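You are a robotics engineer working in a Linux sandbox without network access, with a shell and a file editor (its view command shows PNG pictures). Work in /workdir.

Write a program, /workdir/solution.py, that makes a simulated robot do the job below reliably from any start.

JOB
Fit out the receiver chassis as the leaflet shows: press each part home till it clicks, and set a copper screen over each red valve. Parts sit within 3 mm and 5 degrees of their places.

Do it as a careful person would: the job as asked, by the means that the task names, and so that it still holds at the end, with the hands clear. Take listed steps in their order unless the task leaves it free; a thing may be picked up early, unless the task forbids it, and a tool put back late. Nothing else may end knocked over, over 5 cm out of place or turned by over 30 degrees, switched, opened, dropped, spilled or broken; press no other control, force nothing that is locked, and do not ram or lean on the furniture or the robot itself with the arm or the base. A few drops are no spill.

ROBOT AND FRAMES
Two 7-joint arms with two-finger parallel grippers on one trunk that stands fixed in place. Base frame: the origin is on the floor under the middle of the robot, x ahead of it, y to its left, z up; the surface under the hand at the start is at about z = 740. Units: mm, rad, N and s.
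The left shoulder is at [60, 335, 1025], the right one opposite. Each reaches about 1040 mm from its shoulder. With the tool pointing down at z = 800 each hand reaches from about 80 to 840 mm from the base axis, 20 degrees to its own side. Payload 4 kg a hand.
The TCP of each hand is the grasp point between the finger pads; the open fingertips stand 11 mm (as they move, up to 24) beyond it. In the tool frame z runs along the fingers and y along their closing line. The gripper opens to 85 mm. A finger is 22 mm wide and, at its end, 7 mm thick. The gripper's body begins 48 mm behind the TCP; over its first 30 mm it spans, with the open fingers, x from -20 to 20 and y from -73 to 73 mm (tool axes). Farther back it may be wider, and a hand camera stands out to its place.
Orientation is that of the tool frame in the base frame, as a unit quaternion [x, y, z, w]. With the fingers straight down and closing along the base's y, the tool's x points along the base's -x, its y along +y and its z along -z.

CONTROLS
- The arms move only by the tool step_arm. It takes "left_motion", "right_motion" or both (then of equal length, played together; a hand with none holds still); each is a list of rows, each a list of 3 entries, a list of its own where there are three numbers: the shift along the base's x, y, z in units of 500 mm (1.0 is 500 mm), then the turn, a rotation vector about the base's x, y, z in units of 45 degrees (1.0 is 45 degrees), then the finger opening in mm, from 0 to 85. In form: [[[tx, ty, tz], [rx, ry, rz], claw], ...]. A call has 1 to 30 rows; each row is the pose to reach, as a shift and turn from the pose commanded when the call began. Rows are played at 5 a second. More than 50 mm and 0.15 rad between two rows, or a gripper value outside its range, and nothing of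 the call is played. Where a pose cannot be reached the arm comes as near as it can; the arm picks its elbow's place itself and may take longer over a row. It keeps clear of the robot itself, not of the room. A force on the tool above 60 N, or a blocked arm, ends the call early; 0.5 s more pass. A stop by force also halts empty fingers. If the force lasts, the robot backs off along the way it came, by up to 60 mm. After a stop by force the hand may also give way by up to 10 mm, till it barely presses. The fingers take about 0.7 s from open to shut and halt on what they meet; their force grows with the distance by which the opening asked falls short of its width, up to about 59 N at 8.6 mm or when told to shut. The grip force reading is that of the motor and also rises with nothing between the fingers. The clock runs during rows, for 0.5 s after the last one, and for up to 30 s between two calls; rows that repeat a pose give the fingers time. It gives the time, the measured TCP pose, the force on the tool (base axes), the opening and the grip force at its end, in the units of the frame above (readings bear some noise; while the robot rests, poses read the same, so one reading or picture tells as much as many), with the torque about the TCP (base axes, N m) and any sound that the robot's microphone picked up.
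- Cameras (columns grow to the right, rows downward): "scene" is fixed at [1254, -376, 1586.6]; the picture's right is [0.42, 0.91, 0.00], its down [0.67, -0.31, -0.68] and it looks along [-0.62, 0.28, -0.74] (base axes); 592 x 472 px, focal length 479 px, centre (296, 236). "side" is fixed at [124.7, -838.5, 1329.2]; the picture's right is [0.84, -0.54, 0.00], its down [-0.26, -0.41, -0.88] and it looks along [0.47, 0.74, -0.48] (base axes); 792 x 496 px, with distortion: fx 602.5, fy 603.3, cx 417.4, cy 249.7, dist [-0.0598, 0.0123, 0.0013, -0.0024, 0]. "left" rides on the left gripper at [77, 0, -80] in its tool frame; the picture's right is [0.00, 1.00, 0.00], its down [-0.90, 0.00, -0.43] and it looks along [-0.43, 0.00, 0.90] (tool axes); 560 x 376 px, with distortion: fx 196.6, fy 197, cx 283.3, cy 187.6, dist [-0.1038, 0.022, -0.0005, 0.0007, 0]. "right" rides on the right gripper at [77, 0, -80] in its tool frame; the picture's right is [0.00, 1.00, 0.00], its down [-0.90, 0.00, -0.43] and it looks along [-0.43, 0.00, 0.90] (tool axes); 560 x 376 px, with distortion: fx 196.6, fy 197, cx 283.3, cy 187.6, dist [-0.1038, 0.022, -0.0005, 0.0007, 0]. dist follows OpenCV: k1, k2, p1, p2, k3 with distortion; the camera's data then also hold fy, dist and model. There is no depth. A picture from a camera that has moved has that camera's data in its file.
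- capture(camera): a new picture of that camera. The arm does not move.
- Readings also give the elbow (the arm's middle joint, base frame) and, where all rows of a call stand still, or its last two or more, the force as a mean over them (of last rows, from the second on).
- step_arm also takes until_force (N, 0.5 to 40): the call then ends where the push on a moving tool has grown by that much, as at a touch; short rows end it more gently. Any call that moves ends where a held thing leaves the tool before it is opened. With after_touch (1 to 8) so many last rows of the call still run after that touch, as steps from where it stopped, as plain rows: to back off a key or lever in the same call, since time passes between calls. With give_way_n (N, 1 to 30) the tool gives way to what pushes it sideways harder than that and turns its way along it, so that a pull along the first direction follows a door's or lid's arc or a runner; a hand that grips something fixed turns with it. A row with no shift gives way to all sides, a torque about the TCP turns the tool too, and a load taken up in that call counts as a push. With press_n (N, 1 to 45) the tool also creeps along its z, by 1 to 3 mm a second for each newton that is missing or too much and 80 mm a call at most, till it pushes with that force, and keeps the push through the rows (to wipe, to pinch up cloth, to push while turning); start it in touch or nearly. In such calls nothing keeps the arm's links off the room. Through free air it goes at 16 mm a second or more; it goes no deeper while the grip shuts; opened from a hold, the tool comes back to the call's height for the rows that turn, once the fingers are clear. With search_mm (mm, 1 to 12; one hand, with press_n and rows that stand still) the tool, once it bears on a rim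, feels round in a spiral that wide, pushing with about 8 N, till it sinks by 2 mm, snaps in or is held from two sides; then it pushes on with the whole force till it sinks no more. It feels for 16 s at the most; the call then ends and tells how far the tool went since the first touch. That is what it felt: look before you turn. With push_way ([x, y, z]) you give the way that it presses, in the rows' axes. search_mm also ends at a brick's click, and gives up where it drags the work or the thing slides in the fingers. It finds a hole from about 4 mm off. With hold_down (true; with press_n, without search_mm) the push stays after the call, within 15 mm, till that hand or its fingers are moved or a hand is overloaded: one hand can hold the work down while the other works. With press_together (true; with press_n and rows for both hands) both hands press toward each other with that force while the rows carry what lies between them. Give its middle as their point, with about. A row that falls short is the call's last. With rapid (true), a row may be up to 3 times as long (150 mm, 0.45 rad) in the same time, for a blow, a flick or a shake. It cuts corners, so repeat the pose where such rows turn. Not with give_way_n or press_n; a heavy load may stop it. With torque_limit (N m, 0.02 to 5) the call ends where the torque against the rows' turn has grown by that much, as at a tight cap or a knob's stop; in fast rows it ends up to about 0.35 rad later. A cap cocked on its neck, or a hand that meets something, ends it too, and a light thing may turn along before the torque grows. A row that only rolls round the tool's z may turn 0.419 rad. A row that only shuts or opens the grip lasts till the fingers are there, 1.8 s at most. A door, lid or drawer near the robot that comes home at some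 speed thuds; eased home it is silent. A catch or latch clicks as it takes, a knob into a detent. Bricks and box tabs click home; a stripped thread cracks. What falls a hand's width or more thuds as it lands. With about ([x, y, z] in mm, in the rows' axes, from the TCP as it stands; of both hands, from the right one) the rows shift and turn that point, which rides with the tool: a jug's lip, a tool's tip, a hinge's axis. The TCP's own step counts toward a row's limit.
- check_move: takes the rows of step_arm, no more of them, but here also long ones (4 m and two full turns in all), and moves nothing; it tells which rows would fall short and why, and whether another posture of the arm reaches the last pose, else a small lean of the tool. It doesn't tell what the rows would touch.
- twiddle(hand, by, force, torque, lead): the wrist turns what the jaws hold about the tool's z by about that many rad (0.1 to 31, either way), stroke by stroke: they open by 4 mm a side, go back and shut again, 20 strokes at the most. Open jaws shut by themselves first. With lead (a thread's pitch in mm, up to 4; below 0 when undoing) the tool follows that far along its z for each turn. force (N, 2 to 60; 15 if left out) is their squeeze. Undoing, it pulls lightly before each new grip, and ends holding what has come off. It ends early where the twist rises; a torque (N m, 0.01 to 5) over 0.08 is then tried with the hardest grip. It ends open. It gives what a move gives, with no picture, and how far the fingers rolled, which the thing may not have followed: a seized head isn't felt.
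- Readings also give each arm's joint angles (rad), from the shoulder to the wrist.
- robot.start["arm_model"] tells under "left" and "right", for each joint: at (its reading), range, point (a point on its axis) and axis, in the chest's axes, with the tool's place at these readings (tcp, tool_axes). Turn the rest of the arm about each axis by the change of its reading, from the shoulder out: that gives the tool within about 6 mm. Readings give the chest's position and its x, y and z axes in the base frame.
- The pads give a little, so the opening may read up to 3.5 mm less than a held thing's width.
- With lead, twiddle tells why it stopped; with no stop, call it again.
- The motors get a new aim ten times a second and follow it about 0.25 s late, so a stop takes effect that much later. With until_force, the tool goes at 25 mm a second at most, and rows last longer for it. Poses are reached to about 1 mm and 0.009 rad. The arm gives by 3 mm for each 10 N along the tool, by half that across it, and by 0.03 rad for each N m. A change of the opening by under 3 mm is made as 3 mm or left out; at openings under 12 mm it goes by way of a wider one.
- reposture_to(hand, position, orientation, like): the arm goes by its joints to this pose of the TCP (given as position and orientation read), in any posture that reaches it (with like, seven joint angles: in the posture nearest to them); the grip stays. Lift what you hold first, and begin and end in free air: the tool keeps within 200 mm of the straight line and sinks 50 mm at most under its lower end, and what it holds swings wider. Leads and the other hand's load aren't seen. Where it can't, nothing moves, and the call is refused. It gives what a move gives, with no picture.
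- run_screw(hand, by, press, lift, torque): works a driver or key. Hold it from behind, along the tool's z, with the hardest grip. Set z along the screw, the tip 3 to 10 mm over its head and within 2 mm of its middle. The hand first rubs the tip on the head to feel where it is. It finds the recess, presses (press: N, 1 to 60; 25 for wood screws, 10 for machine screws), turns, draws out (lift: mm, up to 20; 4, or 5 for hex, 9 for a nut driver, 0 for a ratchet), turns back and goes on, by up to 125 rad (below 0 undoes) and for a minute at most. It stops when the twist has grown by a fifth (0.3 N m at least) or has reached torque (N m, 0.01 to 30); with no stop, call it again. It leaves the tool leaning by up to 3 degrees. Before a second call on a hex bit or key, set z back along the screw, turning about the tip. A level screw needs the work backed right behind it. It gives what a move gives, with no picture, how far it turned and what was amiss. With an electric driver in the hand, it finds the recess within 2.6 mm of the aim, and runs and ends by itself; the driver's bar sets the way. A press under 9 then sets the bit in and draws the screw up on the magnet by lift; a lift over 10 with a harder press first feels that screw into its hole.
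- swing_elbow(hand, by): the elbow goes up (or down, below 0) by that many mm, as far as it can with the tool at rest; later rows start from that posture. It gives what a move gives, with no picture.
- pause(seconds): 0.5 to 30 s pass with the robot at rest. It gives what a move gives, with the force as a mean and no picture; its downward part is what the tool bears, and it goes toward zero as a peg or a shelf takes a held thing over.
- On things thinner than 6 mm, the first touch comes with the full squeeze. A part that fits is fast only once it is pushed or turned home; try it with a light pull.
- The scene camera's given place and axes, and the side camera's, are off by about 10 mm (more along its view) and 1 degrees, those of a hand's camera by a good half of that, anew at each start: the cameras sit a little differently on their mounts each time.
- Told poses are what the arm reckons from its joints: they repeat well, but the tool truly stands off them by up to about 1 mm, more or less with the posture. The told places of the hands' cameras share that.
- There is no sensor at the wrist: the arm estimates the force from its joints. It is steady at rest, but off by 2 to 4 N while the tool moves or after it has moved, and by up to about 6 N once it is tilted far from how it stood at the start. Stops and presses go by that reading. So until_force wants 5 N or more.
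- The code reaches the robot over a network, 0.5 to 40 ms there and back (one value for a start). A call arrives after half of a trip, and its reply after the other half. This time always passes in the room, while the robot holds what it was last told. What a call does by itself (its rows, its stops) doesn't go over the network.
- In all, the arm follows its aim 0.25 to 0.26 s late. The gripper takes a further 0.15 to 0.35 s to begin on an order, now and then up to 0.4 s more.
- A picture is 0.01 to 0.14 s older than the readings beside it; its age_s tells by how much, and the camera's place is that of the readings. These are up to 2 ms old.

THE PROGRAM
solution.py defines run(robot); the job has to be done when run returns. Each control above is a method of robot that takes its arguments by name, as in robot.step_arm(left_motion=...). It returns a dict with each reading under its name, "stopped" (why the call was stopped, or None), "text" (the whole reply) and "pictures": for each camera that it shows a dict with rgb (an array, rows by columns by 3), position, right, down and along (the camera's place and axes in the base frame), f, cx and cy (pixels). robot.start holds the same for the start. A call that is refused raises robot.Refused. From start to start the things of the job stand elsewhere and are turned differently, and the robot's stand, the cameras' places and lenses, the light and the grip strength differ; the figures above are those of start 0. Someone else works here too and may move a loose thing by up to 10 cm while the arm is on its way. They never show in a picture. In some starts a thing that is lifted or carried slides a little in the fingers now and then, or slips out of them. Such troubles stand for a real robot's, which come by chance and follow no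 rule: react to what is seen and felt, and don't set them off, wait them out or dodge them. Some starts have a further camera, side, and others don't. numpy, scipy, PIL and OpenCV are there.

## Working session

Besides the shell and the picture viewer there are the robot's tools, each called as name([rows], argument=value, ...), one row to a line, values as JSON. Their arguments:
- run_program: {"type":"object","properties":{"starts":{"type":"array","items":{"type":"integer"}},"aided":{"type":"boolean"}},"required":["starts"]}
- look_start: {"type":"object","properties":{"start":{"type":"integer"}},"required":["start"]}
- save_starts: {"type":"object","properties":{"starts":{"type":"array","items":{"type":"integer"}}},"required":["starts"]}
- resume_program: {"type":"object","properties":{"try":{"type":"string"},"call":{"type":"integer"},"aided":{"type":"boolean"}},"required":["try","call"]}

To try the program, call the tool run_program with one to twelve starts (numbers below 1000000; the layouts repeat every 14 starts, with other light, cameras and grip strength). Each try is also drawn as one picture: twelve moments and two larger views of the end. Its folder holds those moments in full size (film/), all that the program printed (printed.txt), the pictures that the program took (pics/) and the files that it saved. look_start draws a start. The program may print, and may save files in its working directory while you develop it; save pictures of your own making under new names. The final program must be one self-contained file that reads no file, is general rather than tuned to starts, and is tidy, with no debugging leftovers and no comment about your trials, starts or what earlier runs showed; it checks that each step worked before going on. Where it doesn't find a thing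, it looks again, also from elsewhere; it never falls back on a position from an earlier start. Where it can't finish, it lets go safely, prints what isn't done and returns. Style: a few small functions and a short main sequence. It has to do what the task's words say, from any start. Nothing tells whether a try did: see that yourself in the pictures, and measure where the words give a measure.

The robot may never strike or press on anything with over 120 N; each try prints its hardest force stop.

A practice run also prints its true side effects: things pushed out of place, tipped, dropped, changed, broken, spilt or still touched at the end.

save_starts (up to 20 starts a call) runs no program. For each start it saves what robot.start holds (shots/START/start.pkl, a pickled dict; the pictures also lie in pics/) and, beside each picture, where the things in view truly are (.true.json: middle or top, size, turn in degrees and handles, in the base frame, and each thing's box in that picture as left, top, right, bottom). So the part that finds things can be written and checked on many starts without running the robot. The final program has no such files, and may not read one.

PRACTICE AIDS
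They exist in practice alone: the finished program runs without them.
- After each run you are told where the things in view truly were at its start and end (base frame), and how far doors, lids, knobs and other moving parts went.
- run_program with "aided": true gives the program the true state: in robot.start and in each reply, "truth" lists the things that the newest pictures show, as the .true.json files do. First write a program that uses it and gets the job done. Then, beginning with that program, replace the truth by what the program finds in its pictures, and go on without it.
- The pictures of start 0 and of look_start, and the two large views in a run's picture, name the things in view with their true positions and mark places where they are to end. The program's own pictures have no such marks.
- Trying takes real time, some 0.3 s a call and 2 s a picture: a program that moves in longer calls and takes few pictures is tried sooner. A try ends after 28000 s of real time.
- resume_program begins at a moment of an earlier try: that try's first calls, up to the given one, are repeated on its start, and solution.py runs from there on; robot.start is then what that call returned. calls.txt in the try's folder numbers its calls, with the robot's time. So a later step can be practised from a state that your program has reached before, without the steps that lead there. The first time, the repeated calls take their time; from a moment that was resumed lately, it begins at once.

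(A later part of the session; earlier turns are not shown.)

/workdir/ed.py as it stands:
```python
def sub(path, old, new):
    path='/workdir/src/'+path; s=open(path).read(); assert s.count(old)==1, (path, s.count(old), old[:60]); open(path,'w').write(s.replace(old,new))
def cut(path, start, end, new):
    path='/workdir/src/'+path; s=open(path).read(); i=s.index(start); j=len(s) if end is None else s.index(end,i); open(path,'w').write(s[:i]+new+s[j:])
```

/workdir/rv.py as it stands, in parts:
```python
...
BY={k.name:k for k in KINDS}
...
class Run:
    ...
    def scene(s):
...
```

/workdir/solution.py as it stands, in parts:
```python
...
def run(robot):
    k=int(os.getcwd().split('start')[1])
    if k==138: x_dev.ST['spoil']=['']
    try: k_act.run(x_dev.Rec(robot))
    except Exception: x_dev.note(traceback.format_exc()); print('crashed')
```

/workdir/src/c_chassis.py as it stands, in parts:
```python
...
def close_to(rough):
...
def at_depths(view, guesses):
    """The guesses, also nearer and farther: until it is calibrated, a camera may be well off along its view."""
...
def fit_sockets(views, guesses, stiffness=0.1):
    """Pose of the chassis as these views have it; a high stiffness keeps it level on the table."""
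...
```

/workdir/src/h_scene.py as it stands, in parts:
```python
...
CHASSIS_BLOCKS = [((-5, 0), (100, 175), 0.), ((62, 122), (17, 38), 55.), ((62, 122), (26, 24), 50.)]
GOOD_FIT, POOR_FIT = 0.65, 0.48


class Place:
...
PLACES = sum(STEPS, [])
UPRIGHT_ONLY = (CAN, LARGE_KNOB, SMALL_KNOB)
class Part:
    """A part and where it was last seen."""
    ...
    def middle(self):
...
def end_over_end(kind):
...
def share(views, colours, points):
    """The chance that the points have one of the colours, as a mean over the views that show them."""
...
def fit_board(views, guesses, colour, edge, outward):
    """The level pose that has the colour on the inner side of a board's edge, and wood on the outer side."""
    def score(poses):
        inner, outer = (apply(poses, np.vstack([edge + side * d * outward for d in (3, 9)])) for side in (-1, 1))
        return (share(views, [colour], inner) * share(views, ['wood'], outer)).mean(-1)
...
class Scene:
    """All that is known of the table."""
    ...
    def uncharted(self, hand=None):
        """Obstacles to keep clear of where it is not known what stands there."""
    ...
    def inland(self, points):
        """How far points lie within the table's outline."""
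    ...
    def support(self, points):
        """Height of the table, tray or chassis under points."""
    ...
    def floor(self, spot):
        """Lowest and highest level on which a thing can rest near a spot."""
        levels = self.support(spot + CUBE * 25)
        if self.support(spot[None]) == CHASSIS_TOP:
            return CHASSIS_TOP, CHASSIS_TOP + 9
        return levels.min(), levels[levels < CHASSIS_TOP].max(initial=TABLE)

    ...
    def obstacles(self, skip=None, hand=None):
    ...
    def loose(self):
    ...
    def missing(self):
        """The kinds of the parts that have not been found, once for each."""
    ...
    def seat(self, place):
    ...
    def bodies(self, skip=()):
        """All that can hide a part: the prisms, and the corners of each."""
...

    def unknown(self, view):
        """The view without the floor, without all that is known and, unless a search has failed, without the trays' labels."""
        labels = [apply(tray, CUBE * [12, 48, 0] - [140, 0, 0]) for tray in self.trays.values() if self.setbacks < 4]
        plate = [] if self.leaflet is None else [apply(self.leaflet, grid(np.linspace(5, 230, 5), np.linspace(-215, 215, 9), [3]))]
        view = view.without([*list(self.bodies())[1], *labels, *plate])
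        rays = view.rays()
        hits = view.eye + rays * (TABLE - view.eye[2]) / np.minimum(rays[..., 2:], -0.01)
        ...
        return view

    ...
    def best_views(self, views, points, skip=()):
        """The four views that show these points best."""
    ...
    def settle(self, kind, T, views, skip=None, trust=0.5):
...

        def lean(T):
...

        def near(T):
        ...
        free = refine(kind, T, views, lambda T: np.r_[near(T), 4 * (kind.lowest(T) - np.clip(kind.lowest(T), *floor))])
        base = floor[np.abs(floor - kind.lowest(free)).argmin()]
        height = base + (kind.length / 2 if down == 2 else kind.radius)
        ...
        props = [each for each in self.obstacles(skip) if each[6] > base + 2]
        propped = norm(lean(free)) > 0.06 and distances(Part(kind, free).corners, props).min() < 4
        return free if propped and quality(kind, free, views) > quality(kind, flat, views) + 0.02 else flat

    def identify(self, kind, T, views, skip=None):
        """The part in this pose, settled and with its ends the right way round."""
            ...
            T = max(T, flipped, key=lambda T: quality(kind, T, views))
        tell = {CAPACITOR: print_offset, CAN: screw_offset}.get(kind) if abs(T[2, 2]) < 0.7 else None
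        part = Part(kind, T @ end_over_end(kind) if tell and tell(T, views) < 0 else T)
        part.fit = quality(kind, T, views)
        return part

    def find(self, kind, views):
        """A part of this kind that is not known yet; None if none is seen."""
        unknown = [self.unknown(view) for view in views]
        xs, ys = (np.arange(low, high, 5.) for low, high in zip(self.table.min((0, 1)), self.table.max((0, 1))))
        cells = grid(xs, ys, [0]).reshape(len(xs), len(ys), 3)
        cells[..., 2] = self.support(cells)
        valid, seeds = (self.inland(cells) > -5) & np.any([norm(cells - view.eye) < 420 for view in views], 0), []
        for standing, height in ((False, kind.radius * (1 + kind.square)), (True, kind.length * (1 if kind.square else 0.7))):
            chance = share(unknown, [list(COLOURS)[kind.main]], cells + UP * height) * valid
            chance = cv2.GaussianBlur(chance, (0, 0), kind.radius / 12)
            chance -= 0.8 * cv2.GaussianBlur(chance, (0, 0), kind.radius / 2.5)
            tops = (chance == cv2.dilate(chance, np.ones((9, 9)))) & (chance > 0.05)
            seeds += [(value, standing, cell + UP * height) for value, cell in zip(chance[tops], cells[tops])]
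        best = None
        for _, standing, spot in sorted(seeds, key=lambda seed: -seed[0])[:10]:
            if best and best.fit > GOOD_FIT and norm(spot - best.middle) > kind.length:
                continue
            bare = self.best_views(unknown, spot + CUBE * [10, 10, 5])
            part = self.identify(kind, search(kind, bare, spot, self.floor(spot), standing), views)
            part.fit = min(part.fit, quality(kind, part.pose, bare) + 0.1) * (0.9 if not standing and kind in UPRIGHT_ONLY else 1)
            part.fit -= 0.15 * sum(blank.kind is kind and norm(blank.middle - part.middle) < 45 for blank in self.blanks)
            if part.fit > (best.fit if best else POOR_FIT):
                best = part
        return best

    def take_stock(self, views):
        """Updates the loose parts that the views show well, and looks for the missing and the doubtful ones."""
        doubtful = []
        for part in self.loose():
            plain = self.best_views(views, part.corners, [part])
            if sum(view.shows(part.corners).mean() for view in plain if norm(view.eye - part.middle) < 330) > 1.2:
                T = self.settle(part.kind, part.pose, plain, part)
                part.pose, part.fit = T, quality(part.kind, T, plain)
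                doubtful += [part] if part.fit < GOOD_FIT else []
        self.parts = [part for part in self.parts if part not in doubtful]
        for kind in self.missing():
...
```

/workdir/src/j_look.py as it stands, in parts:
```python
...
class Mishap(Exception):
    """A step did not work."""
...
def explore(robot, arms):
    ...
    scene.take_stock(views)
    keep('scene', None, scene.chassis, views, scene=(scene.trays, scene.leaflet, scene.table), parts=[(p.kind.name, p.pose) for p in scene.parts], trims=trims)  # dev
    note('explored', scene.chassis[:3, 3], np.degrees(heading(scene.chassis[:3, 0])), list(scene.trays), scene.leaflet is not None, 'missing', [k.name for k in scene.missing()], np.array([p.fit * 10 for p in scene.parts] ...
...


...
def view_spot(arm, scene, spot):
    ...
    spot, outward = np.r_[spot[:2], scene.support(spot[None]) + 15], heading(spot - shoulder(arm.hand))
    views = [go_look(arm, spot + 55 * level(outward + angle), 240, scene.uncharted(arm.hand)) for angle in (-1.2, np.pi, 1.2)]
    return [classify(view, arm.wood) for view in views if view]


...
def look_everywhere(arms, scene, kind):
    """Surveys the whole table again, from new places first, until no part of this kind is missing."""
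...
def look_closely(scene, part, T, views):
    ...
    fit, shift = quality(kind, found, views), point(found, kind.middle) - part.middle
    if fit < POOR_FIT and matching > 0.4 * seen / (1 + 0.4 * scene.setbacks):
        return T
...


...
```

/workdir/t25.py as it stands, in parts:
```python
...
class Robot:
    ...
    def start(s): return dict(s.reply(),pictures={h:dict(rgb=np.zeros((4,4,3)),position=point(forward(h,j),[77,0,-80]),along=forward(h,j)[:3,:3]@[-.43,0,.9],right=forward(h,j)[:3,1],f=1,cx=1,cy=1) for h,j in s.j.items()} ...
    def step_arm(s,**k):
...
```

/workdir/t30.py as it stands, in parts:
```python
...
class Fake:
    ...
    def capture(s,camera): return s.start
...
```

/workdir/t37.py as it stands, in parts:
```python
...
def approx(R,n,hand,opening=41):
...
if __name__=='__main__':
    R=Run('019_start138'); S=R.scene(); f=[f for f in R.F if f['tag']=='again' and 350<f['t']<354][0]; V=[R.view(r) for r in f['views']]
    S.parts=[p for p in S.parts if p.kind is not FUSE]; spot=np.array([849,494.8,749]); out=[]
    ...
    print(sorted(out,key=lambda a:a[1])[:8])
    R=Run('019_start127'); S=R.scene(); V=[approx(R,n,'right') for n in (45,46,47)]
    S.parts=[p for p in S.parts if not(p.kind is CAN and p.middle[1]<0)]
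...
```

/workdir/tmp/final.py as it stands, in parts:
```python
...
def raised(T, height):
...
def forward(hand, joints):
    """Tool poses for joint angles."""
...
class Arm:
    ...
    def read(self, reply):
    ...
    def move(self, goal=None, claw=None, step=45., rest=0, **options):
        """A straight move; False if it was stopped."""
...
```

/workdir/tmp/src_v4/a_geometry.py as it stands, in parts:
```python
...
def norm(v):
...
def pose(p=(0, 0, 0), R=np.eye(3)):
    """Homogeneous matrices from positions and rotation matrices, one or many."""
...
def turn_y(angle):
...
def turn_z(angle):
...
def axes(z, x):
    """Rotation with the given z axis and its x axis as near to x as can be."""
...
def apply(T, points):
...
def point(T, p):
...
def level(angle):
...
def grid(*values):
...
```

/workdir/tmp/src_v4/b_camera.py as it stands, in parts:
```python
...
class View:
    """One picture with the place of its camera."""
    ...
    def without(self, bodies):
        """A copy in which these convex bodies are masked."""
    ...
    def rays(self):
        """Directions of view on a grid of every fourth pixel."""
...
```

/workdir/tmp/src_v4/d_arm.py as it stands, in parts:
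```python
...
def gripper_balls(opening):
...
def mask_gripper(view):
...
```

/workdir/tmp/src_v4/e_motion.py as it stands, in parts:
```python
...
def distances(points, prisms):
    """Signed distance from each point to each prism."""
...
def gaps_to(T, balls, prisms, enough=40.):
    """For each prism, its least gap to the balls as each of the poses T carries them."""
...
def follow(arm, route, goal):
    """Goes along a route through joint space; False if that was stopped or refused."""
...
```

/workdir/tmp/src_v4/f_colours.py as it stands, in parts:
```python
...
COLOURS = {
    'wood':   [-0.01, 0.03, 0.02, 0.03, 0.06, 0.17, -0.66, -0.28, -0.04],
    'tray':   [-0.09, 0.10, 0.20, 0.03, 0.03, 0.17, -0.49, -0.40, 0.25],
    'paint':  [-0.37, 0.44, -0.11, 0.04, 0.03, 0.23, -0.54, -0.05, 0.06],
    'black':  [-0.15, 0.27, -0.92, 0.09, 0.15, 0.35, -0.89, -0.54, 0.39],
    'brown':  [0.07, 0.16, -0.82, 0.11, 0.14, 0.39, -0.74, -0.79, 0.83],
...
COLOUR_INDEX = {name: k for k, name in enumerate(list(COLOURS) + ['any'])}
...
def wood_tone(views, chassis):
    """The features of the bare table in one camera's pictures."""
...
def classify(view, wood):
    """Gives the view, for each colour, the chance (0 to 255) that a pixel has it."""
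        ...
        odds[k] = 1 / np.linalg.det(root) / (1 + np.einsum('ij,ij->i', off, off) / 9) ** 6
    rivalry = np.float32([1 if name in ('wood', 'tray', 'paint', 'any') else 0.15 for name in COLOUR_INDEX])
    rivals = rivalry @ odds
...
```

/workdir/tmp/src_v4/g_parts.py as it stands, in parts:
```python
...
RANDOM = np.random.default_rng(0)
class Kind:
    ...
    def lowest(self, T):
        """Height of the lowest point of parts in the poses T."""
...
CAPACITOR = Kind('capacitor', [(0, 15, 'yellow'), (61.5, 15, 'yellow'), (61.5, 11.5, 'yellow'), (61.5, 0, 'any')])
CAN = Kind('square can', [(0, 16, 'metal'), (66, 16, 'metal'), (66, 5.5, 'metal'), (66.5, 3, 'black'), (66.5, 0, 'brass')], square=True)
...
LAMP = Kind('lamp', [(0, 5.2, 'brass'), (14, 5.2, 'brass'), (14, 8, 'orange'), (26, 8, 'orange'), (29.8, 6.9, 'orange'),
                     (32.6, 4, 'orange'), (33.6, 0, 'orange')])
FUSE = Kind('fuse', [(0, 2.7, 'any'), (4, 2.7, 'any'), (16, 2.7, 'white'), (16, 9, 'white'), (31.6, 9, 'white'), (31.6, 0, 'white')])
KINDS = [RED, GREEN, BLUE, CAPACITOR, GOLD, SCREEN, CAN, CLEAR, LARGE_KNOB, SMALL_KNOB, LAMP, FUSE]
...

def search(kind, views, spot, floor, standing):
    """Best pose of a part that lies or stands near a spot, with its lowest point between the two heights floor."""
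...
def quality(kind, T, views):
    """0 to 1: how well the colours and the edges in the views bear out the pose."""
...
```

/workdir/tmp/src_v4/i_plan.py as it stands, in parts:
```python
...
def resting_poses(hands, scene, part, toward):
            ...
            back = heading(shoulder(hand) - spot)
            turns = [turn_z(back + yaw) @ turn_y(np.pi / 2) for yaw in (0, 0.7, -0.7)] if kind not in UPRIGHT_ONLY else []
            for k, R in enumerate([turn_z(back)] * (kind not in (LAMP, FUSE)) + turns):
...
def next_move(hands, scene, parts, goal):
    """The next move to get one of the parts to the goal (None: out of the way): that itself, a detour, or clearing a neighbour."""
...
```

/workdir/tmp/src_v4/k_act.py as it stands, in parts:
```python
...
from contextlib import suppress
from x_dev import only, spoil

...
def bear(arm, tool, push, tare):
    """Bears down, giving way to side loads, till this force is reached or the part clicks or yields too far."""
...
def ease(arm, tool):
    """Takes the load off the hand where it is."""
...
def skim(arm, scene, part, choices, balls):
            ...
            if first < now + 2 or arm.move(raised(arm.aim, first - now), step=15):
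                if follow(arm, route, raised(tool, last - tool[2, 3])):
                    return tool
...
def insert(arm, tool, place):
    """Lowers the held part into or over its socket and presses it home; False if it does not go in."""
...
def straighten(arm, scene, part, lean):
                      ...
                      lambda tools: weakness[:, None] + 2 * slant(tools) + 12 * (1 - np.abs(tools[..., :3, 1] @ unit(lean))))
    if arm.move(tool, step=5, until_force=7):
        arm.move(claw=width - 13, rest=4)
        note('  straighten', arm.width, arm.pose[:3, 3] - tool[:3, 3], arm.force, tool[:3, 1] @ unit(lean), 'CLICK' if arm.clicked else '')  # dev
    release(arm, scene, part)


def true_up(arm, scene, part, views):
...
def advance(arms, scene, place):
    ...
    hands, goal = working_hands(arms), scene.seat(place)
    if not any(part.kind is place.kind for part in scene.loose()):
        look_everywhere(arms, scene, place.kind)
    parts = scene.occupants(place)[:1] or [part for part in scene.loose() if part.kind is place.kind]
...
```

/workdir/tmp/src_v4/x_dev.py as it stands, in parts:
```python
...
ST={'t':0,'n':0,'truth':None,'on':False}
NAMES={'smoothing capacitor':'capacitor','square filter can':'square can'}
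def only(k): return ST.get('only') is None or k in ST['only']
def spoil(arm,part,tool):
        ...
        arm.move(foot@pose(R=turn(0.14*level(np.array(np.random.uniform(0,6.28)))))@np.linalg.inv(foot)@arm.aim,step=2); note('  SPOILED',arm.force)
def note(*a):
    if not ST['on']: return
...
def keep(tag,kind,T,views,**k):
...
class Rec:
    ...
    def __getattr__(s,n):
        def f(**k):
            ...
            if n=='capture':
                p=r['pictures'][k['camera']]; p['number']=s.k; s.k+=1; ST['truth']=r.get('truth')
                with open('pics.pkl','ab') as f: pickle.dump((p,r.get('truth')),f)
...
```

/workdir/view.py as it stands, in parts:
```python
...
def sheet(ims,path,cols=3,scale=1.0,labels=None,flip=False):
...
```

```bash
cd /workdir && export OMP_NUM_THREADS=1 OPENBLAS_NUM_THREADS=1 && python - <<'E'
from ed import *
sub('f_colours.py','''    rivalry = np.float32''','''    odds[[[COLOUR_INDEX['white']], [COLOUR_INDEX['metal']]], view.rgb.min(-1).ravel() > 235] = 1e4
    rivalry = np.float32''')
cut('g_parts.py','def search(','    def score(poses):\n        lowest','''def search(kind, views, spot, floor, tilt, spread):
    """Best pose of a part near a spot, tilted by about so much, with its lowest point between the two heights floor."""
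    count, reach = (600, kind.length / 6) if np.sin(tilt) > 0.5 else (150, kind.radius / 2)
    poses = pose(spot + RANDOM.normal(size=(count, 3)) * reach,
                 turn_z(RANDOM.uniform(-np.pi, np.pi, count)) @ turn_y(tilt + spread * RANDOM.standard_t(3, count)))

''')
sub('h_scene.py','return CHASSIS_TOP, CHASSIS_TOP + 9','return CHASSIS_TOP, CHASSIS_TOP + 30')
cut('h_scene.py','    def unknown(','        rays = view.rays()','''    def unknown(self, view, thorough):
        """The view without the floor and without all that is known; for a thorough search it keeps the chassis and the labels."""
        labels = [apply(tray, CUBE * [12, 48, 0] - [140, 0, 0]) for tray in self.trays.values()]
        plate = [] if self.leaflet is None else [apply(self.leaflet, grid(np.linspace(5, 230, 5), np.linspace(-215, 215, 9), [3]))]
        chassis, *others = list(self.bodies())[1]
        view = view.without(others + plate + ([] if thorough else [chassis] + labels))
''')
sub('h_scene.py','''        base = floor[np.abs(floor - kind.lowest(free)).argmin()]''','''        base = floor[np.abs(floor - kind.lowest(free)).argmin() if floor[0] < CHASSIS_TOP else 0]''')
sub('h_scene.py','''        propped = norm(lean(free)) > 0.06 and distances(Part(kind, free).corners, props).min() < 4''',
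'''        propped = (norm(lean(free)) > 0.06 or kind.lowest(free) > base + 4) and distances(Part(kind, free).corners, props).min() < 4''')
cut('h_scene.py','        tell = {CAPACITOR','    def take_stock','''        tell = {CAPACITOR: print_offset, CAN: screw_offset}.get(kind)
        part = Part(kind, T @ end_over_end(kind) if tell and (tell(T, views) if abs(T[2, 2]) < 0.7 else T[2, 2]) < 0 else T)
        part.fit = quality(kind, T, views)
        return part

    def seeds(self, kind, views):
        """Spots where the views show a kind's main colour, each with whether the part would stand there, the likeliest first."""
        xs, ys = (np.arange(low, high, 5.) for low, high in zip(self.table.min((0, 1)), self.table.max((0, 1))))
        cells = grid(xs, ys, [0]).reshape(len(xs), len(ys), 3)
        cells[..., 2] = self.support(cells)
        valid, seeds = (self.inland(cells) > -5) & np.any([norm(cells - view.eye) < 420 for view in views], 0), []
        for standing, height in ((False, kind.radius * (1 + kind.square)), (True, kind.length * (1 if kind.square else 0.7))):
            chance = share(views, [list(COLOURS)[kind.main]], cells + UP * height) * valid
            chance = cv2.GaussianBlur(chance, (0, 0), kind.radius / 12)
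            chance -= 0.8 * cv2.GaussianBlur(chance, (0, 0), kind.radius / 2.5)
            tops = (chance == cv2.dilate(chance, np.ones((9, 9)))) & (chance > 0.05)
            seeds += [(value, cell + UP * height, standing) for value, cell in zip(chance[tops], cells[tops])]
        return [seed[1:] for seed in sorted(seeds, key=lambda seed: -seed[0])[:10]]

    def candidates(self, kind, views, thorough):
        """Parts of this kind that the views suggest, each with a fit that is lessened by what speaks against it."""
        unknown, sure = [self.unknown(view, thorough) for view in views], None
        for spot, standing in self.seeds(kind, unknown):
            if sure and norm(spot - sure.middle) > kind.length:
                continue
            bare = self.best_views(unknown, spot + CUBE * [10, 10, 5])
            for tilt, spread in ATTITUDES[standing][:1 + thorough]:
                part = self.identify(kind, search(kind, bare, spot, self.floor(spot), tilt, spread), views)
                upright = part.pose[2, 2] > 0.7
                part.fit = min(part.fit, quality(kind, part.pose, bare) + 0.1) - 0.06 * thorough
                part.fit -= 0.08 * (kind in (LAMP, FUSE) if upright else kind in UPRIGHT_ONLY)
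                part.fit -= 0.15 * sum(blank.kind is kind and norm(blank.middle - part.middle) < 45 for blank in self.blanks)
                sure = part if part.fit > GOOD_FIT else sure
                yield part

    def find(self, kind, views):
        """A part of this kind that is not known yet; None if none is seen."""
        found = list(self.candidates(kind, views, False))
        if all(part.fit < GOOD_FIT for part in found):
            found += self.candidates(kind, views, True)
        return max((part for part in found if part.fit > POOR_FIT), key=lambda part: part.fit, default=None)

''')
sub('h_scene.py','GOOD_FIT, POOR_FIT = 0.65, 0.48\n','''GOOD_FIT, POOR_FIT = 0.65, 0.48
ATTITUDES = [[(np.pi / 2, 0.08), (np.pi / 2, 0.45)], [(0., 0.14), (np.pi, 0.14)]]  # lying, propped; standing, upside down
''')
sub('j_look.py','if fit < POOR_FIT and matching >','if fit < POOR_FIT and part.fit > GOOD_FIT - 0.03 * scene.setbacks and matching >')
sub('j_look.py','spot + 55 * level(outward + angle), 240, scene.uncharted(arm.hand)) for angle in (-1.2, np.pi, 1.2)]','spot + 65 * level(outward + angle), 230, scene.uncharted(arm.hand)) for angle in (-1.8, np.pi, 1.8)]')
sub('i_plan.py','if kind not in UPRIGHT_ONLY else []','if kind not in UPRIGHT_ONLY or part.pose[2, 2] < -0.3 else []')
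E
cat > t38.py <<'E'
# phantoms: search each kind where all parts are known
from rv import *
import time
from multiprocessing import Pool
def one(d):
    R=Run(d[5:]); S=R.scene(); V=[R.view(r) for r in R.F[0]['views']]; out=[]; t=time.time()
    for k in KINDS:
        if k in S.missing(): continue
        a,b=[max(S.candidates(k,V,th),key=lambda p:p.fit,default=None) for th in (False,True)]
        out+=[f"{k.name}:{'T' if p is b else ''}{p.fit:.2f}@{apply(inv(S.chassis),p.middle[None])[0].round().astype(int).tolist()}" for p in (a,b) if p and p.fit>.42]
    print(d,round(time.time()-t),out,flush=True)
with Pool(2) as P: P.map(one,sorted(glob.glob('runs/019*')+glob.glob('runs/013_start12[235]')+glob.glob('runs/012_start11[678]')),1)
E
time python t38.py
```

```text
runs/012_start116 143 ['fuse:T0.49@[-189, 340, -35]']
runs/012_start117 170 ['small knob:0.43@[111, 340, -19]', 'fuse:T0.50@[-162, -307, -35]']
runs/012_start118 146 ['fuse:T0.48@[-161, -307, -32]']
runs/013_start122 156 ['fuse:T0.49@[-165, -351, -35]']
runs/013_start123 151 ['small knob:0.59@[-167, -253, -29]', 'fuse:T0.57@[-162, -350, -35]']
runs/013_start125 177 ['small knob:0.44@[-173, 364, -33]', 'small knob:T0.47@[-163, -392, -29]', 'fuse:T0.50@[-147, 293, -28]']
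Still running in the background as job /tmp/bash_jobs.1000/f6ae0e9a15df (pid 11817).
```

```bash
cd /workdir && export OMP_NUM_THREADS=1 OPENBLAS_NUM_THREADS=1 && kill -- -$(cat /tmp/bash_jobs.1000/f6ae0e9a15df/pid); cat /tmp/bash_jobs.1000/f6ae0e9a15df/stdout | tail -4; python - <<'E'
from ed import *
sub('h_scene.py','+ 0.1) - 0.06 * thorough','+ 0.1) - thorough * (0.15 if kind is FUSE else 0.06)')
E
cat > t39.py <<'E'
from t37 import *
R=Run('019_start138'); S=R.scene(); S.parts=[p for p in S.parts if p.kind is not FUSE]
V=[approx(R,n,'left',0) for n in (52,53,54)]
for i in range(2):
    p=S.find(FUSE,V); print(p and (apply(inv(S.chassis),p.middle[None]),p.pose[:3,2]@S.chassis[:3,:3],p.fit))
S.parts.append(p)
for place in PLACES[:3]:
    q=[q for q in S.loose() if q.kind is place.kind][0]; q.place,q.pose=place,S.seat(place)
import time; t=time.time()
m=next_move(['left'],S,[p],S.seat(PLACES[3])); print(m and (m.cost,m.width,m.grasp.round(1),m.goal.round(1)),time.time()-t)
R=Run('019_start127'); S=R.scene(); V=[approx(R,n,'right') for n in (45,46,47)]
S.parts=[p for p in S.parts if not(p.kind is CAN and p.middle[1]<0)]
p=S.find(CAN,V); print(p.middle,p.pose[:3,2],p.fit)
E
python t39.py
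```

```text
runs/012_start118 146 ['fuse:T0.48@[-161, -307, -32]']
runs/013_start122 156 ['fuse:T0.49@[-165, -351, -35]']
runs/013_start123 151 ['small knob:0.59@[-167, -253, -29]', 'fuse:T0.57@[-162, -350, -35]']
runs/013_start125 177 ['small knob:0.44@[-173, 364, -33]', 'small knob:T0.47@[-163, -392, -29]', 'fuse:T0.50@[-147, 293, -28]']
(array([[ -55.6, -134.2,    9. ]]), array([ 0.5, -0.9,  0. ]), np.float64(0.6905168526981675))
(array([[ -55.4, -134.3,    9. ]]), array([ 0.5, -0.9,  0. ]), np.float64(0.7094567990479523))
(np.float64(9.277538544102274), np.float64(31.6), array([[  0. ,   0. ,   1. , -20.8],
       [  1. ,   0. ,   0. ,   0. ],
       [  0. ,   1. ,   0. ,  15.8],
       [  0. ,   0. ,   0. ,   1. ]]), array([[ -0. ,   0.5,  -0.8, 673.2],
       [ -0. ,  -0.8,  -0.5, 257. ],
       [ -1. ,   0. ,   0. , 757. ],
       [  0. ,   0. ,   0. ,   1. ]])) 8.26119875907898
[ 566.7 -169.6  764. ] [-1.   0.1  0. ] 0.6873745918390841
```

```bash
cd /workdir && export OMP_NUM_THREADS=1 OPENBLAS_NUM_THREADS=1 && python - <<'E'
from ed import *
sub('k_act.py','''    if not any(part.kind is place.kind for part in scene.loose()):
        look_everywhere''','''    if scene.setbacks < 3 or not any(part.kind is place.kind for part in scene.loose()):
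        look_everywhere''')
sub('j_look.py','''    keep('scene', None''','''    for kind in scene.missing():
        look_everywhere(arms, scene, kind)
    keep('scene', None''')
sub('k_act.py','''    if arm.move(tool, step=5, until_force=7):
        arm.move(claw=width - 13, rest=4)
''','''    if arm.move(tool, step=5, until_force=7):
        tare, arm.clicked = arm.force, False
        arm.move(claw=width - 13, rest=4)
        bear(arm, tool, 15, tare)
        ease(arm, tool)
''')
sub('k_act.py','from x_dev import only, spoil','from x_dev import only, spoil, drop')
sub('k_act.py','''                if follow(arm, route, raised(tool''','''                drop(arm, part, route)  # dev
                if follow(arm, route, raised(tool''')
s=open('src/x_dev.py').read()
s=s.replace("def note(*a):",'''def drop(arm,part,route):
    from k_act import forward,follow,pose,unit,Mishap
    key=(part.kind.name,ST.get('place'))
    if key in ST.setdefault('dropped',[]) or np.random.rand()>ST.get('drop',0): return
    ST['dropped'].append(key); route=np.array(route); t=np.r_[0,np.cumsum(np.abs(np.diff(route,axis=0)).max(1))]
    at=lambda u:np.array([np.interp(u,t,route[:,i]) for i in range(7)]); u=np.random.uniform(.02,.95)*t[-1]
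    if not follow(arm,[route[0]]+[r for r,x in zip(route[1:],t[1:]) if x<u-.02]+[at(u)],None): raise Mishap('real slip')
    d=forward(arm.hand,at(u+.12))[:3,3]-arm.pose[:3,3]; d[2]=max(d[2],0); claw=arm.claw
    note('  TEST DROP',u/t[-1],arm.pose[:3,3],d); arm.move(pose(d)@arm.aim,claw=arm.width+8,step=max(np.linalg.norm(d)/3.5,1),rest=1); arm.move(claw=claw,rest=1)
    raise Mishap('test drop')
def note(*a):''').replace("def only(k): return","def only(k): ST['place']=k; return")
s=s.replace("p['number']=s.k;","p['number']=s.k; p['joints']=s.last[k['camera']+'_joint angles']; p['hand']=k['camera']; p['t']=ST['t']; p['width']=s.last[k['camera']+'_grip_width'];")
open('src/x_dev.py','w').write(s)
E
sed -i "s/    if k==138: x_dev.ST\['spoil'\]=\[''\]/    x_dev.ST['drop']=0.8/" solution.py; cat solution.py; python rv2.py '019_start12*' seat lamp,fuse; python build.py && python undef.py tmp/final.py | grep -v "unused local"
```

```text
import os
os.environ['OMP_NUM_THREADS']=os.environ['OPENBLAS_NUM_THREADS']='1'
import sys; sys.path.insert(0,'/workdir/src')
import k_act, x_dev, traceback, cv2
cv2.setNumThreads(1)
def run(robot):
    k=int(os.getcwd().split('start')[1])
    x_dev.ST['drop']=0.8
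    try: k_act.run(x_dev.Rec(robot))
    except Exception: x_dev.note(traceback.format_exc()); print('crashed')
1875 lines; longest 148
unused globals {'run'}
```

View /workdir/tmp/a.png

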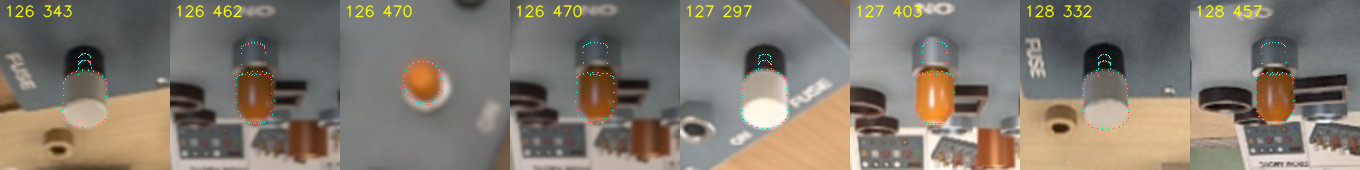

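```bash
cd /workdir && cp solution.py tmp/stub.py && python build.py solution.py && rm -rf tmp/src_v5 && cp -r src tmp/src_v5; grep -n "note(\|keep(\|drop(\|spoil(\|only(" solution.py
```

```text
1875 lines; longest 148
```

run_program(starts=[200])

```text
start 200: the program ran to its end; ended at 1697 s after 951 calls; force stops 0; side effects: none; picture: runs/020_start200/film.png
truly, at the start (base frame, mm): copper screen middle [727.0, 353.0, 785.0], turned 43.0 degrees; copper screen middle [870.0, -144.0, 761.0], turned 132.0 degrees; green coil middle [589.0, 352.0, 763.0], turned 146.0 degrees; blue coil middle [796.0, 342.0, 763.0], turned -173.0 degrees; red valve middle [654.0, 528.0, 758.0], turned 42.0 degrees; red valve middle [667.0, 316.0, 790.0], turned -80.0 degrees; gold valve middle [494.0, -232.0, 755.0], turned -75.0 degrees; clear valve middle [875.0, 397.0, 755.0], turned -102.0 degrees; clear valve middle [581.0, -437.0, 755.0], turned -177.0 degrees; square filter can middle [655.0, 390.0, 782.0], turned -80.0 degrees; square filter can middle [701.0, -283.0, 782.0], turned -88.0 degrees; smoothing capacitor middle [502.0, 0.0, 755.0], turned 137.0 degrees; smoothing capacitor middle [717.0, -410.0, 759.0], turned -26.0 degrees; large knob middle [530.0, 104.0, 751.0], turned 178.0 degrees; small knob middle [763.0, 516.0, 759.0], turned -100.0 degrees; small knob middle [538.0, -102.0, 751.0], turned -142.0 degrees
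truly, at the end (base frame, mm): copper screen middle [692.0, 141.0, 821.0], turned -5.0 degrees; copper screen middle [691.0, 21.0, 821.0], turned -11.0 degrees; green coil middle [692.0, 201.0, 818.0], turned -129.0 degrees; blue coil middle [625.0, 201.0, 818.0], turned -108.0 degrees; red valve middle [692.0, 20.0, 826.0], turned -103.0 degrees; red valve middle [692.0, 141.0, 826.0], turned -36.0 degrees; gold valve middle [691.0, -100.0, 823.0], turned -75.0 degrees; clear valve middle [755.0, -98.0, 830.0], turned -134.0 degrees; clear valve middle [757.0, 81.0, 830.0], turned -118.0 degrees; square filter can middle [691.0, -39.0, 818.0], turned 180.0 degrees; square filter can middle [692.0, 81.0, 818.0], turned -1.0 degrees; smoothing capacitor middle [756.0, 20.0, 815.0], turned -177.0 degrees; smoothing capacitor middle [756.0, -40.0, 815.0], turned -116.0 degrees; large knob middle [625.0, 129.0, 798.0], turned -135.0 degrees; small knob middle [624.0, 5.0, 798.0], turned -176.0 degrees; small knob middle [625.0, 61.0, 798.0], turned -115.0 degrees
large knob: the fingers did not close on the part
lamp: the part is not where it was
lamp: the fingers met something
lamp: the fingers met something
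lamp: the fingers met something
lamp: the fingers met something
capacitor: the part slipped or met something
green coil: the part slipped or met something
All parts are fitted.
```

```bash
cd /workdir && ls runs/020_start200/pics | wc -l; ls runs/020_start200/pics | head -5; sed -n 1,3p runs/020_start200/calls.txt | cut -c1-300; grep -n capture runs/020_start200/calls.txt | awk -F'[: ]' '{printf "%s:%s ", NR, $3}' | cut -c1-1500; cat runs/020_start200/pics/$(ls runs/020_start200/pics | grep json | sed -n 40p) | head -c 900
```

```text
334
000_left.json
000_left.png
000_right.json
000_right.png
000_scene.json
1 5.7 s reposture_to
2 8.7 s reposture_to
3 14.0 s reposture_to
1:14.0 2:41.2 3:45.7 4:47.7 5:55.5 6:57.7 7:60.0 8:62.9 9:65.3 10:83.6 11:88.0 12:90.8 13:98.0 14:100.3 15:102.2 16:105.1 17:107.1 18:152.6 19:153.9 20:168.8 21:170.9 22:172.2 23:189.6 24:191.0 25:217.8 26:232.7 27:234.1 28:262.6 29:278.1 30:279.7 31:311.6 32:322.9 33:325.8 34:359.9 35:379.2 36:382.1 37:387.2 38:388.5 39:389.8 40:402.0 41:404.8 42:415.4 43:416.6 44:418.0 45:442.0 46:444.8 47:455.5 48:456.7 49:458.1 50:463.5 51:466.3 52:476.8 53:478.1 54:479.6 55:484.7 56:487.6 57:498.3 58:499.5 59:500.8 60:511.8 61:514.6 62:544.1 63:545.4 64:546.7 65:562.0 66:563.9 67:639.4 68:641.9 69:645.7 70:649.3 71:658.0 72:676.3 73:679.1 74:701.0 75:702.6 76:705.8 77:707.5 78:712.1 79:714.3 80:716.6 81:737.5 82:740.5 83:775.2 84:780.3 85:784.0 86:788.4 87:797.1 88:802.5 89:804.0 90:833.2 91:834.6 92:836.0 93:849.8 94:852.2 95:886.6 96:892.8 97:896.6 98:900.9 99:909.5 100:914.9 101:916.4 102:949.6 103:975.1 104:978.3 105:1012.5 106:1026.4 107:1030.0 108:1060.5 109:1065.4 110:1067.8 111:1086.2 112:1087.8 113:1089.0 114:1105.0 115:1107.9 116:1148.2 117:1167.8 118:1170.5 119:1198.2 120:1214.2 121:1217.1 122:1252.3 123:1273.4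 124:1274.8 125:1305.5 126:1325.7 127:1328.7 128:1366.5 129:1384.3 130:1387.2 131:1418.5 132:1432.4 133:1433.8 134:1465.4 135:1466.6 136:1468.7 137:1480.7 138:1483.1 139:1516.8 140:1534.2 141:1536.3 142:1565.0 143:1568.7 144:1569.9 145:1575.7 146:1578.1 147:1636.5 148:1642.7 149:1644.4 150:1646.0 151:1667.9 152:1670.7 153:1672.3 154:1673.8 155:1676.3 156:1677.7 157:1679.
{"position": [531.3, 29.1, 937.6], "right": [0.2572, 0.9663, -0.0018], "down": [0.7373, -0.195, 0.6468], "along": [0.6246, -0.1677, -0.7627], "f": 196.6, "cx": 283.3, "cy": 187.6, "fy": 197.0, "dist": [-0.1038, 0.022, -0.0005, 0.0007, 0], "model": "radial", "age_s": 0.093}
```

```bash
cd /workdir && cat > cp.py <<'E'
# python cp.py RUN n1,n2,.. : the program's own captures (1-based, in order)
import sys,glob,cv2,numpy as np
from view import sheet
d=glob.glob('runs/'+sys.argv[1])[0]; F=sorted(f for f in glob.glob(d+'/pics/*.png') if not f.split('/')[-1].startswith('000'))
T=[l.split()[1] for l in open(d+'/calls.txt') if 'capture' in l]
ns=[int(a) for a in sys.argv[2].split(',')]
sheet([cv2.imread(F[n-1])[...,::-1] for n in ns],'tmp/a.png',min(4,len(ns)),labels=[f'{n} {T[n-1]}s' for n in ns])
E
python cp.py 020_start200 35,36,38,40,41,43,46,51,56,58,60,61; sed -n 195,235p runs/020_start200/calls.txt | tr '\n' ';'
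```

```text
195 385.0 s step_arm;196 387.2 s reposture_to;197 387.2 s capture;198 388.4 s reposture_to;199 388.5 s capture;200 389.8 s reposture_to;201 389.8 s capture;202 393.7 s step_arm;203 402.0 s reposture_to;204 402.0 s capture;205 404.8 s step_arm;206 404.8 s capture;207 405.7 s step_arm;208 408.7 s step_arm;209 410.1 s step_arm;210 411.4 s step_arm;211 412.5 s step_arm;212 413.9 s reposture_to;213 415.4 s reposture_to;214 415.4 s capture;215 416.6 s reposture_to;216 416.6 s capture;217 418.0 s reposture_to;218 418.0 s capture;219 431.5 s step_arm;220 436.8 s reposture_to;221 441.9 s reposture_to;222 442.0 s capture;223 444.8 s step_arm;224 444.8 s capture;225 445.7 s step_arm;226 449.0 s step_arm;227 450.5 s step_arm;228 451.8 s step_arm;229 453.1 s step_arm;230 455.5 s reposture_to;231 455.5 s capture;232 456.7 s reposture_to;233 456.7 s capture;234 458.1 s reposture_to;235 458.1 s capture;
```

View /workdir/tmp/a.png

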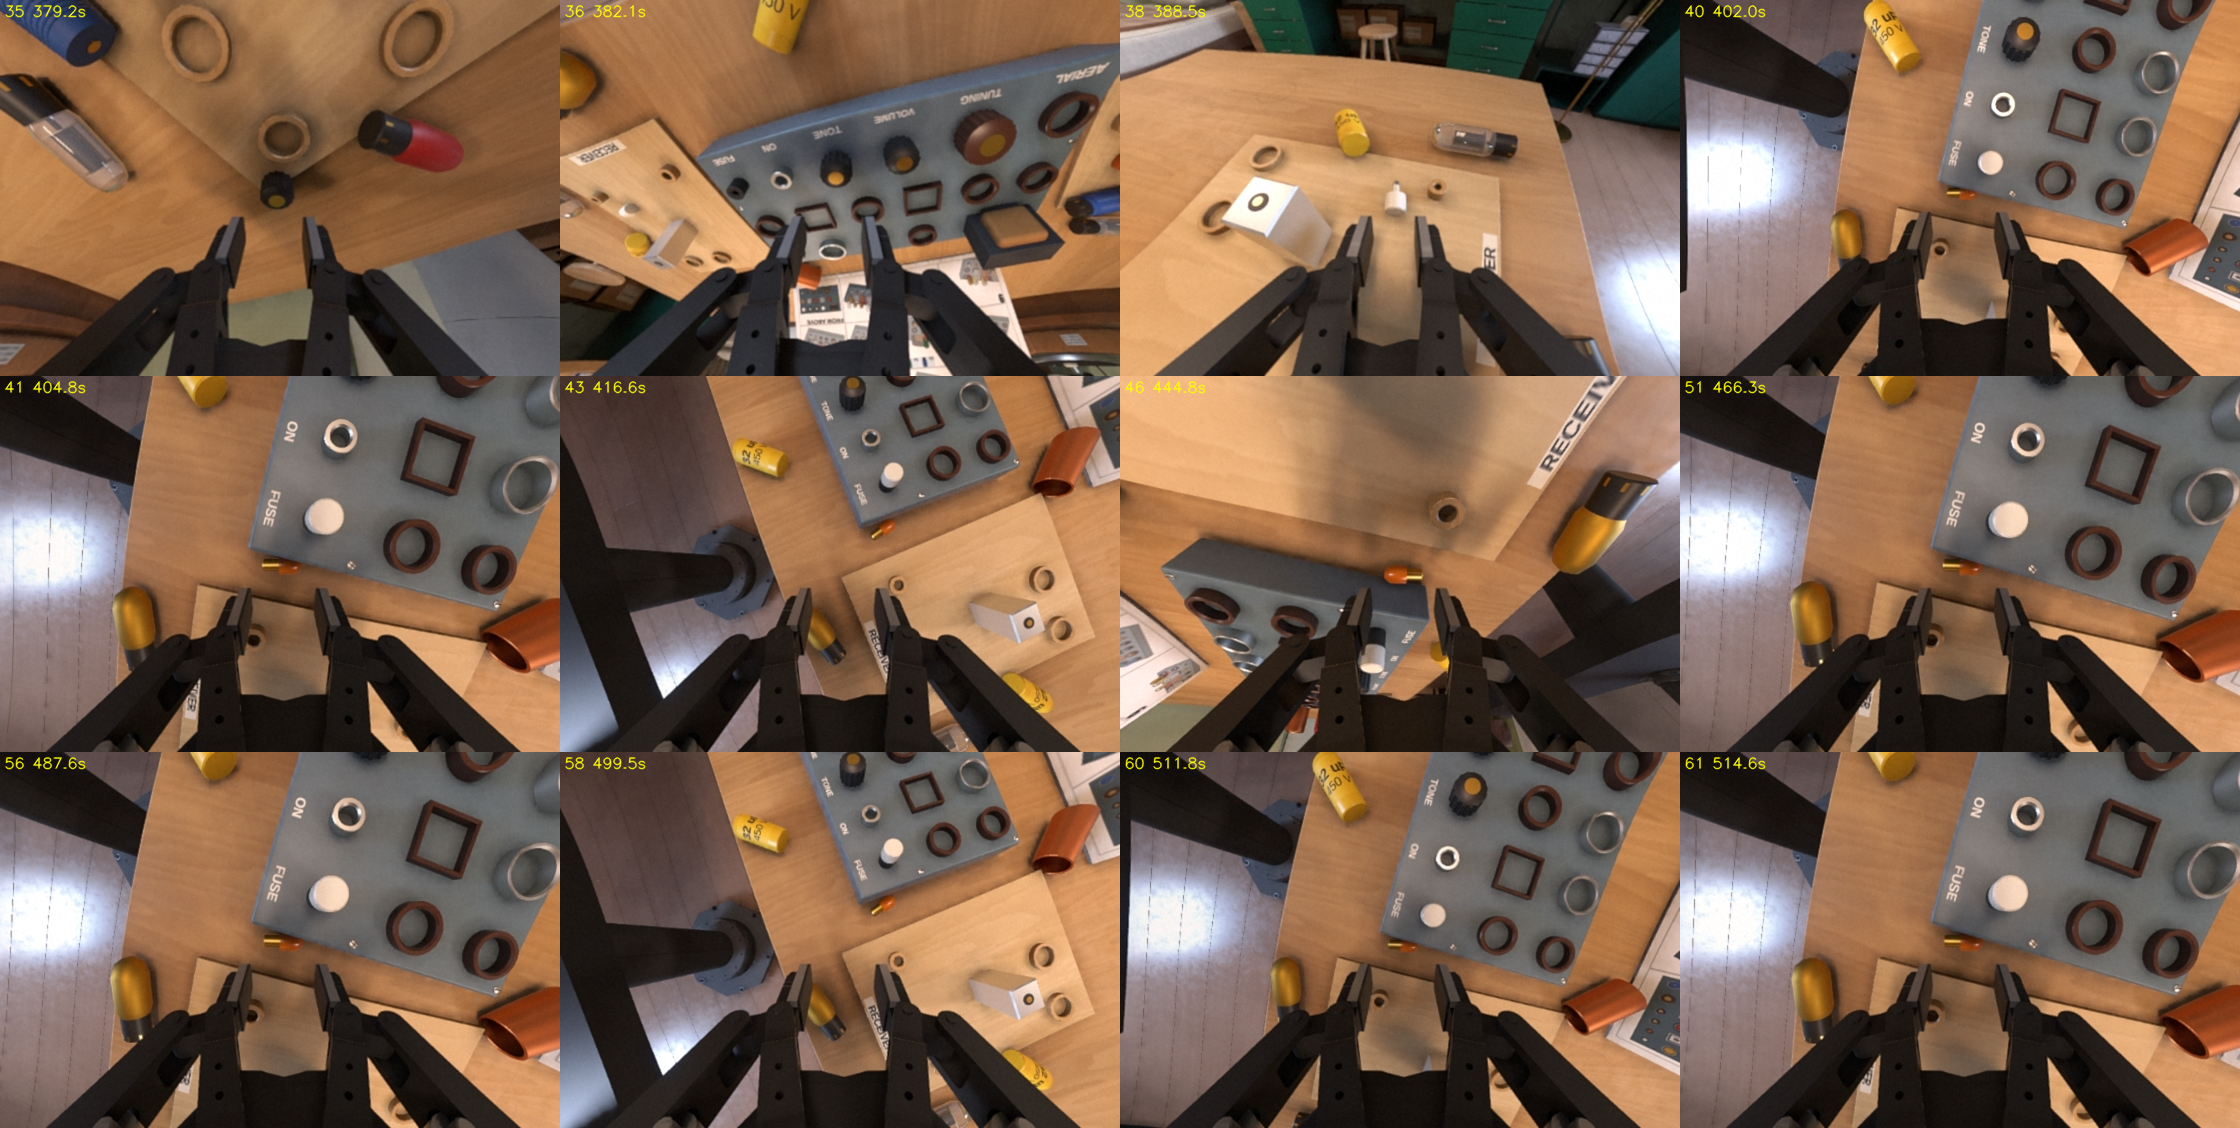

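```bash
cd /workdir && export OMP_NUM_THREADS=1 OPENBLAS_NUM_THREADS=1 && ls runs/020_start200/pics | grep png | sed -n '38,50p' | tr '\n' ' '; cat > un.py <<'E'
# views of an unaided run, placed by the chassis's sockets
from rv import *
import json
def load(run,name,opening,C=None):
    d=glob.glob('runs/'+run)[0]; p=json.load(open(f'{d}/pics/{name}.json')); p['rgb']=cv2.imread(f'{d}/pics/{name}.png')[...,::-1]
    v=View(p); v.opening=opening; v.hand=name.split('_')[1]; v.tool=v.told@inv(pose([77,0,-80],axes([-.43,0,.9],[0,1,0]))); mask_gripper(v)
    if C is not None: v.pose=C@inv(fit_sockets([v],at_depths(v,close_to(C))))@v.pose
    return v
def scene_of(k):
    C,tr,lf,tb,ps=pickle.load(open('tmp/scenes.pkl','rb'))[k]; S=Scene(C); S.trays,S.leaflet,S.table=tr,lf,tb; S.parts=[Part(BY[n],T) for n,T in ps]; return S
def fit_upto(S,n):
    for place in PLACES[:n]:
        q=[q for q in S.loose() if q.kind is place.kind][0]; q.place,q.pose=place,S.seat(place)
E
cat > t40.py <<'E'
from un import *
S=scene_of('102'); print(S.chassis[:3,3]); F=sorted(f.split('/')[-1][:-4] for f in glob.glob('runs/020*/pics/*.png') if '/000' not in f)
V=[load('020*',F[n-1],42,S.chassis) for n in (41,42,43,44,46,51,56,61)]; w=wood_tone(V,S.chassis); V=[classify(v,w) for v in V]
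for v in V: print((inv(S.chassis)@v.tool)[:3,3],(inv(S.chassis)@v.tool)[:3,2].round(2).tolist(),(inv(S.chassis)@v.tool)[:3,1].round(2).tolist())
S.parts=[p for p in S.parts if p.kind is not LAMP]; fit_upto(S,4); p=S.find(LAMP,V[:4]); S.parts.append(p); L=inv(S.chassis)@p.pose; print(point(L,LAMP.middle),L[:3,2].round(2).tolist(),p.fit)
pickle.dump((S.chassis,p.pose),open('tmp/lamp.pkl','wb'))
for sb in (0,1,2,3):
    S.setbacks=sb; m=next_move(['left','right'],S,[p],S.seat(PLACES[4])); T=m.start@m.grasp; Lc=inv(S.chassis)@T
    g=gaps_to(T[None],gripper_balls(m.width+9),S.obstacles(p))[:,0]
    print(m.hand,round(m.cost,1),m.width,Lc[:3,3],Lc[:3,2].round(2).tolist(),[(int(i),round(float(g[i]),1)) for i in np.argsort(g)[:4]])
E
python t40.py
```

```text
151_left.png 153_left.png 180_left.png 185_left.png 187_left.png 214_left.png 223_right.png 225_right.png 229_right.png 231_right.png 233_right.png 237_right.png 239_right.png [692.3  50.  784. ]
[ -73.6 -211.9   26.5] [-0.07, 0.27, -0.96] [0.97, 0.25, -0.0]
[ -89.4 -285.5   95.8] [0.2, 0.38, -0.9] [0.89, -0.46, 0.0]
[-153.8 -243.9   95.1] [0.15, 0.4, -0.9] [0.93, -0.36, -0.0]
[-122.9 -168.2   95.9] [0.1, 0.41, -0.9] [0.97, -0.25, -0.0]
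[ -73.6 -211.8   26. ] [-0.08, 0.26, -0.96] [-0.96, -0.29, 0.0]
[ -73.5 -211.2   26.1] [-0.08, 0.26, -0.96] [0.96, 0.29, 0.0]
[ -73.2 -212.5   25.7] [-0.08, 0.27, -0.96] [0.96, 0.29, -0.0]
[ -73.7 -211.7   25.8] [-0.08, 0.27, -0.96] [0.96, 0.28, -0.01]
[ -79.9 -190.8  -36. ] [0.97, 0.26, 0.0] 0.6335660598775146
right 9.1 33.6 [ -77.2 -200.9  -17.6] [-0.07, 0.27, -0.96] [(0, 1.9), (2, 2.5), (30, 10.4), (9, 20.8)]
right 9.6 33.6 [ -77.2 -200.9  -17.6] [-0.07, 0.27, -0.96] [(0, 1.9), (2, 2.5), (30, 10.4), (9, 20.8)]
right 9.6 33.6 [ -77.2 -200.9  -17.6] [-0.07, 0.27, -0.96] [(0, 1.9), (2, 2.5), (30, 10.4), (9, 20.8)]
right 10.7 33.6 [ -77.2 -200.9  -17.6] [-0.07, 0.27, -0.96] [(0, 1.9), (2, 2.5), (30, 10.4), (9, 20.8)]
```

```bash
cd /workdir && cp solution.py tmp/fallback1.py && cat > solution.py <<'E'
import sys; sys.path.insert(0,'/workdir/src')
from k_act import *
np.set_printoptions(suppress=True,precision=1)
def run(robot):
    r=robot.start; T=pose(r['right_position'],Rotation.from_quat(r['right_orientation']).as_matrix()); z=T[:3,2]; print(T[:3,3],r['right_wrist_force'],r['right_grip_width'])
    rows=lambda d,n:[[list(z*d*(k+1)/n/500),[0,0,0],42.6] for k in range(n)]
    r=robot.step_arm(right_motion=rows(45,12),until_force=7); print(r['stopped'],(np.array(r['right_position'])-T[:3,3])@T[:3,:3],r['right_wrist_force'],r['right_wrist_torque'])
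    for k in range(4):
        r=robot.step_arm(right_motion=rows(2,1)); print((np.array(r['right_position'])-T[:3,3])@T[:3,:3],r['right_position'],r['right_wrist_force'],r['right_wrist_torque'])
    robot.capture(camera='right'); robot.capture(camera='scene')
E
```

```text
(no output)
```

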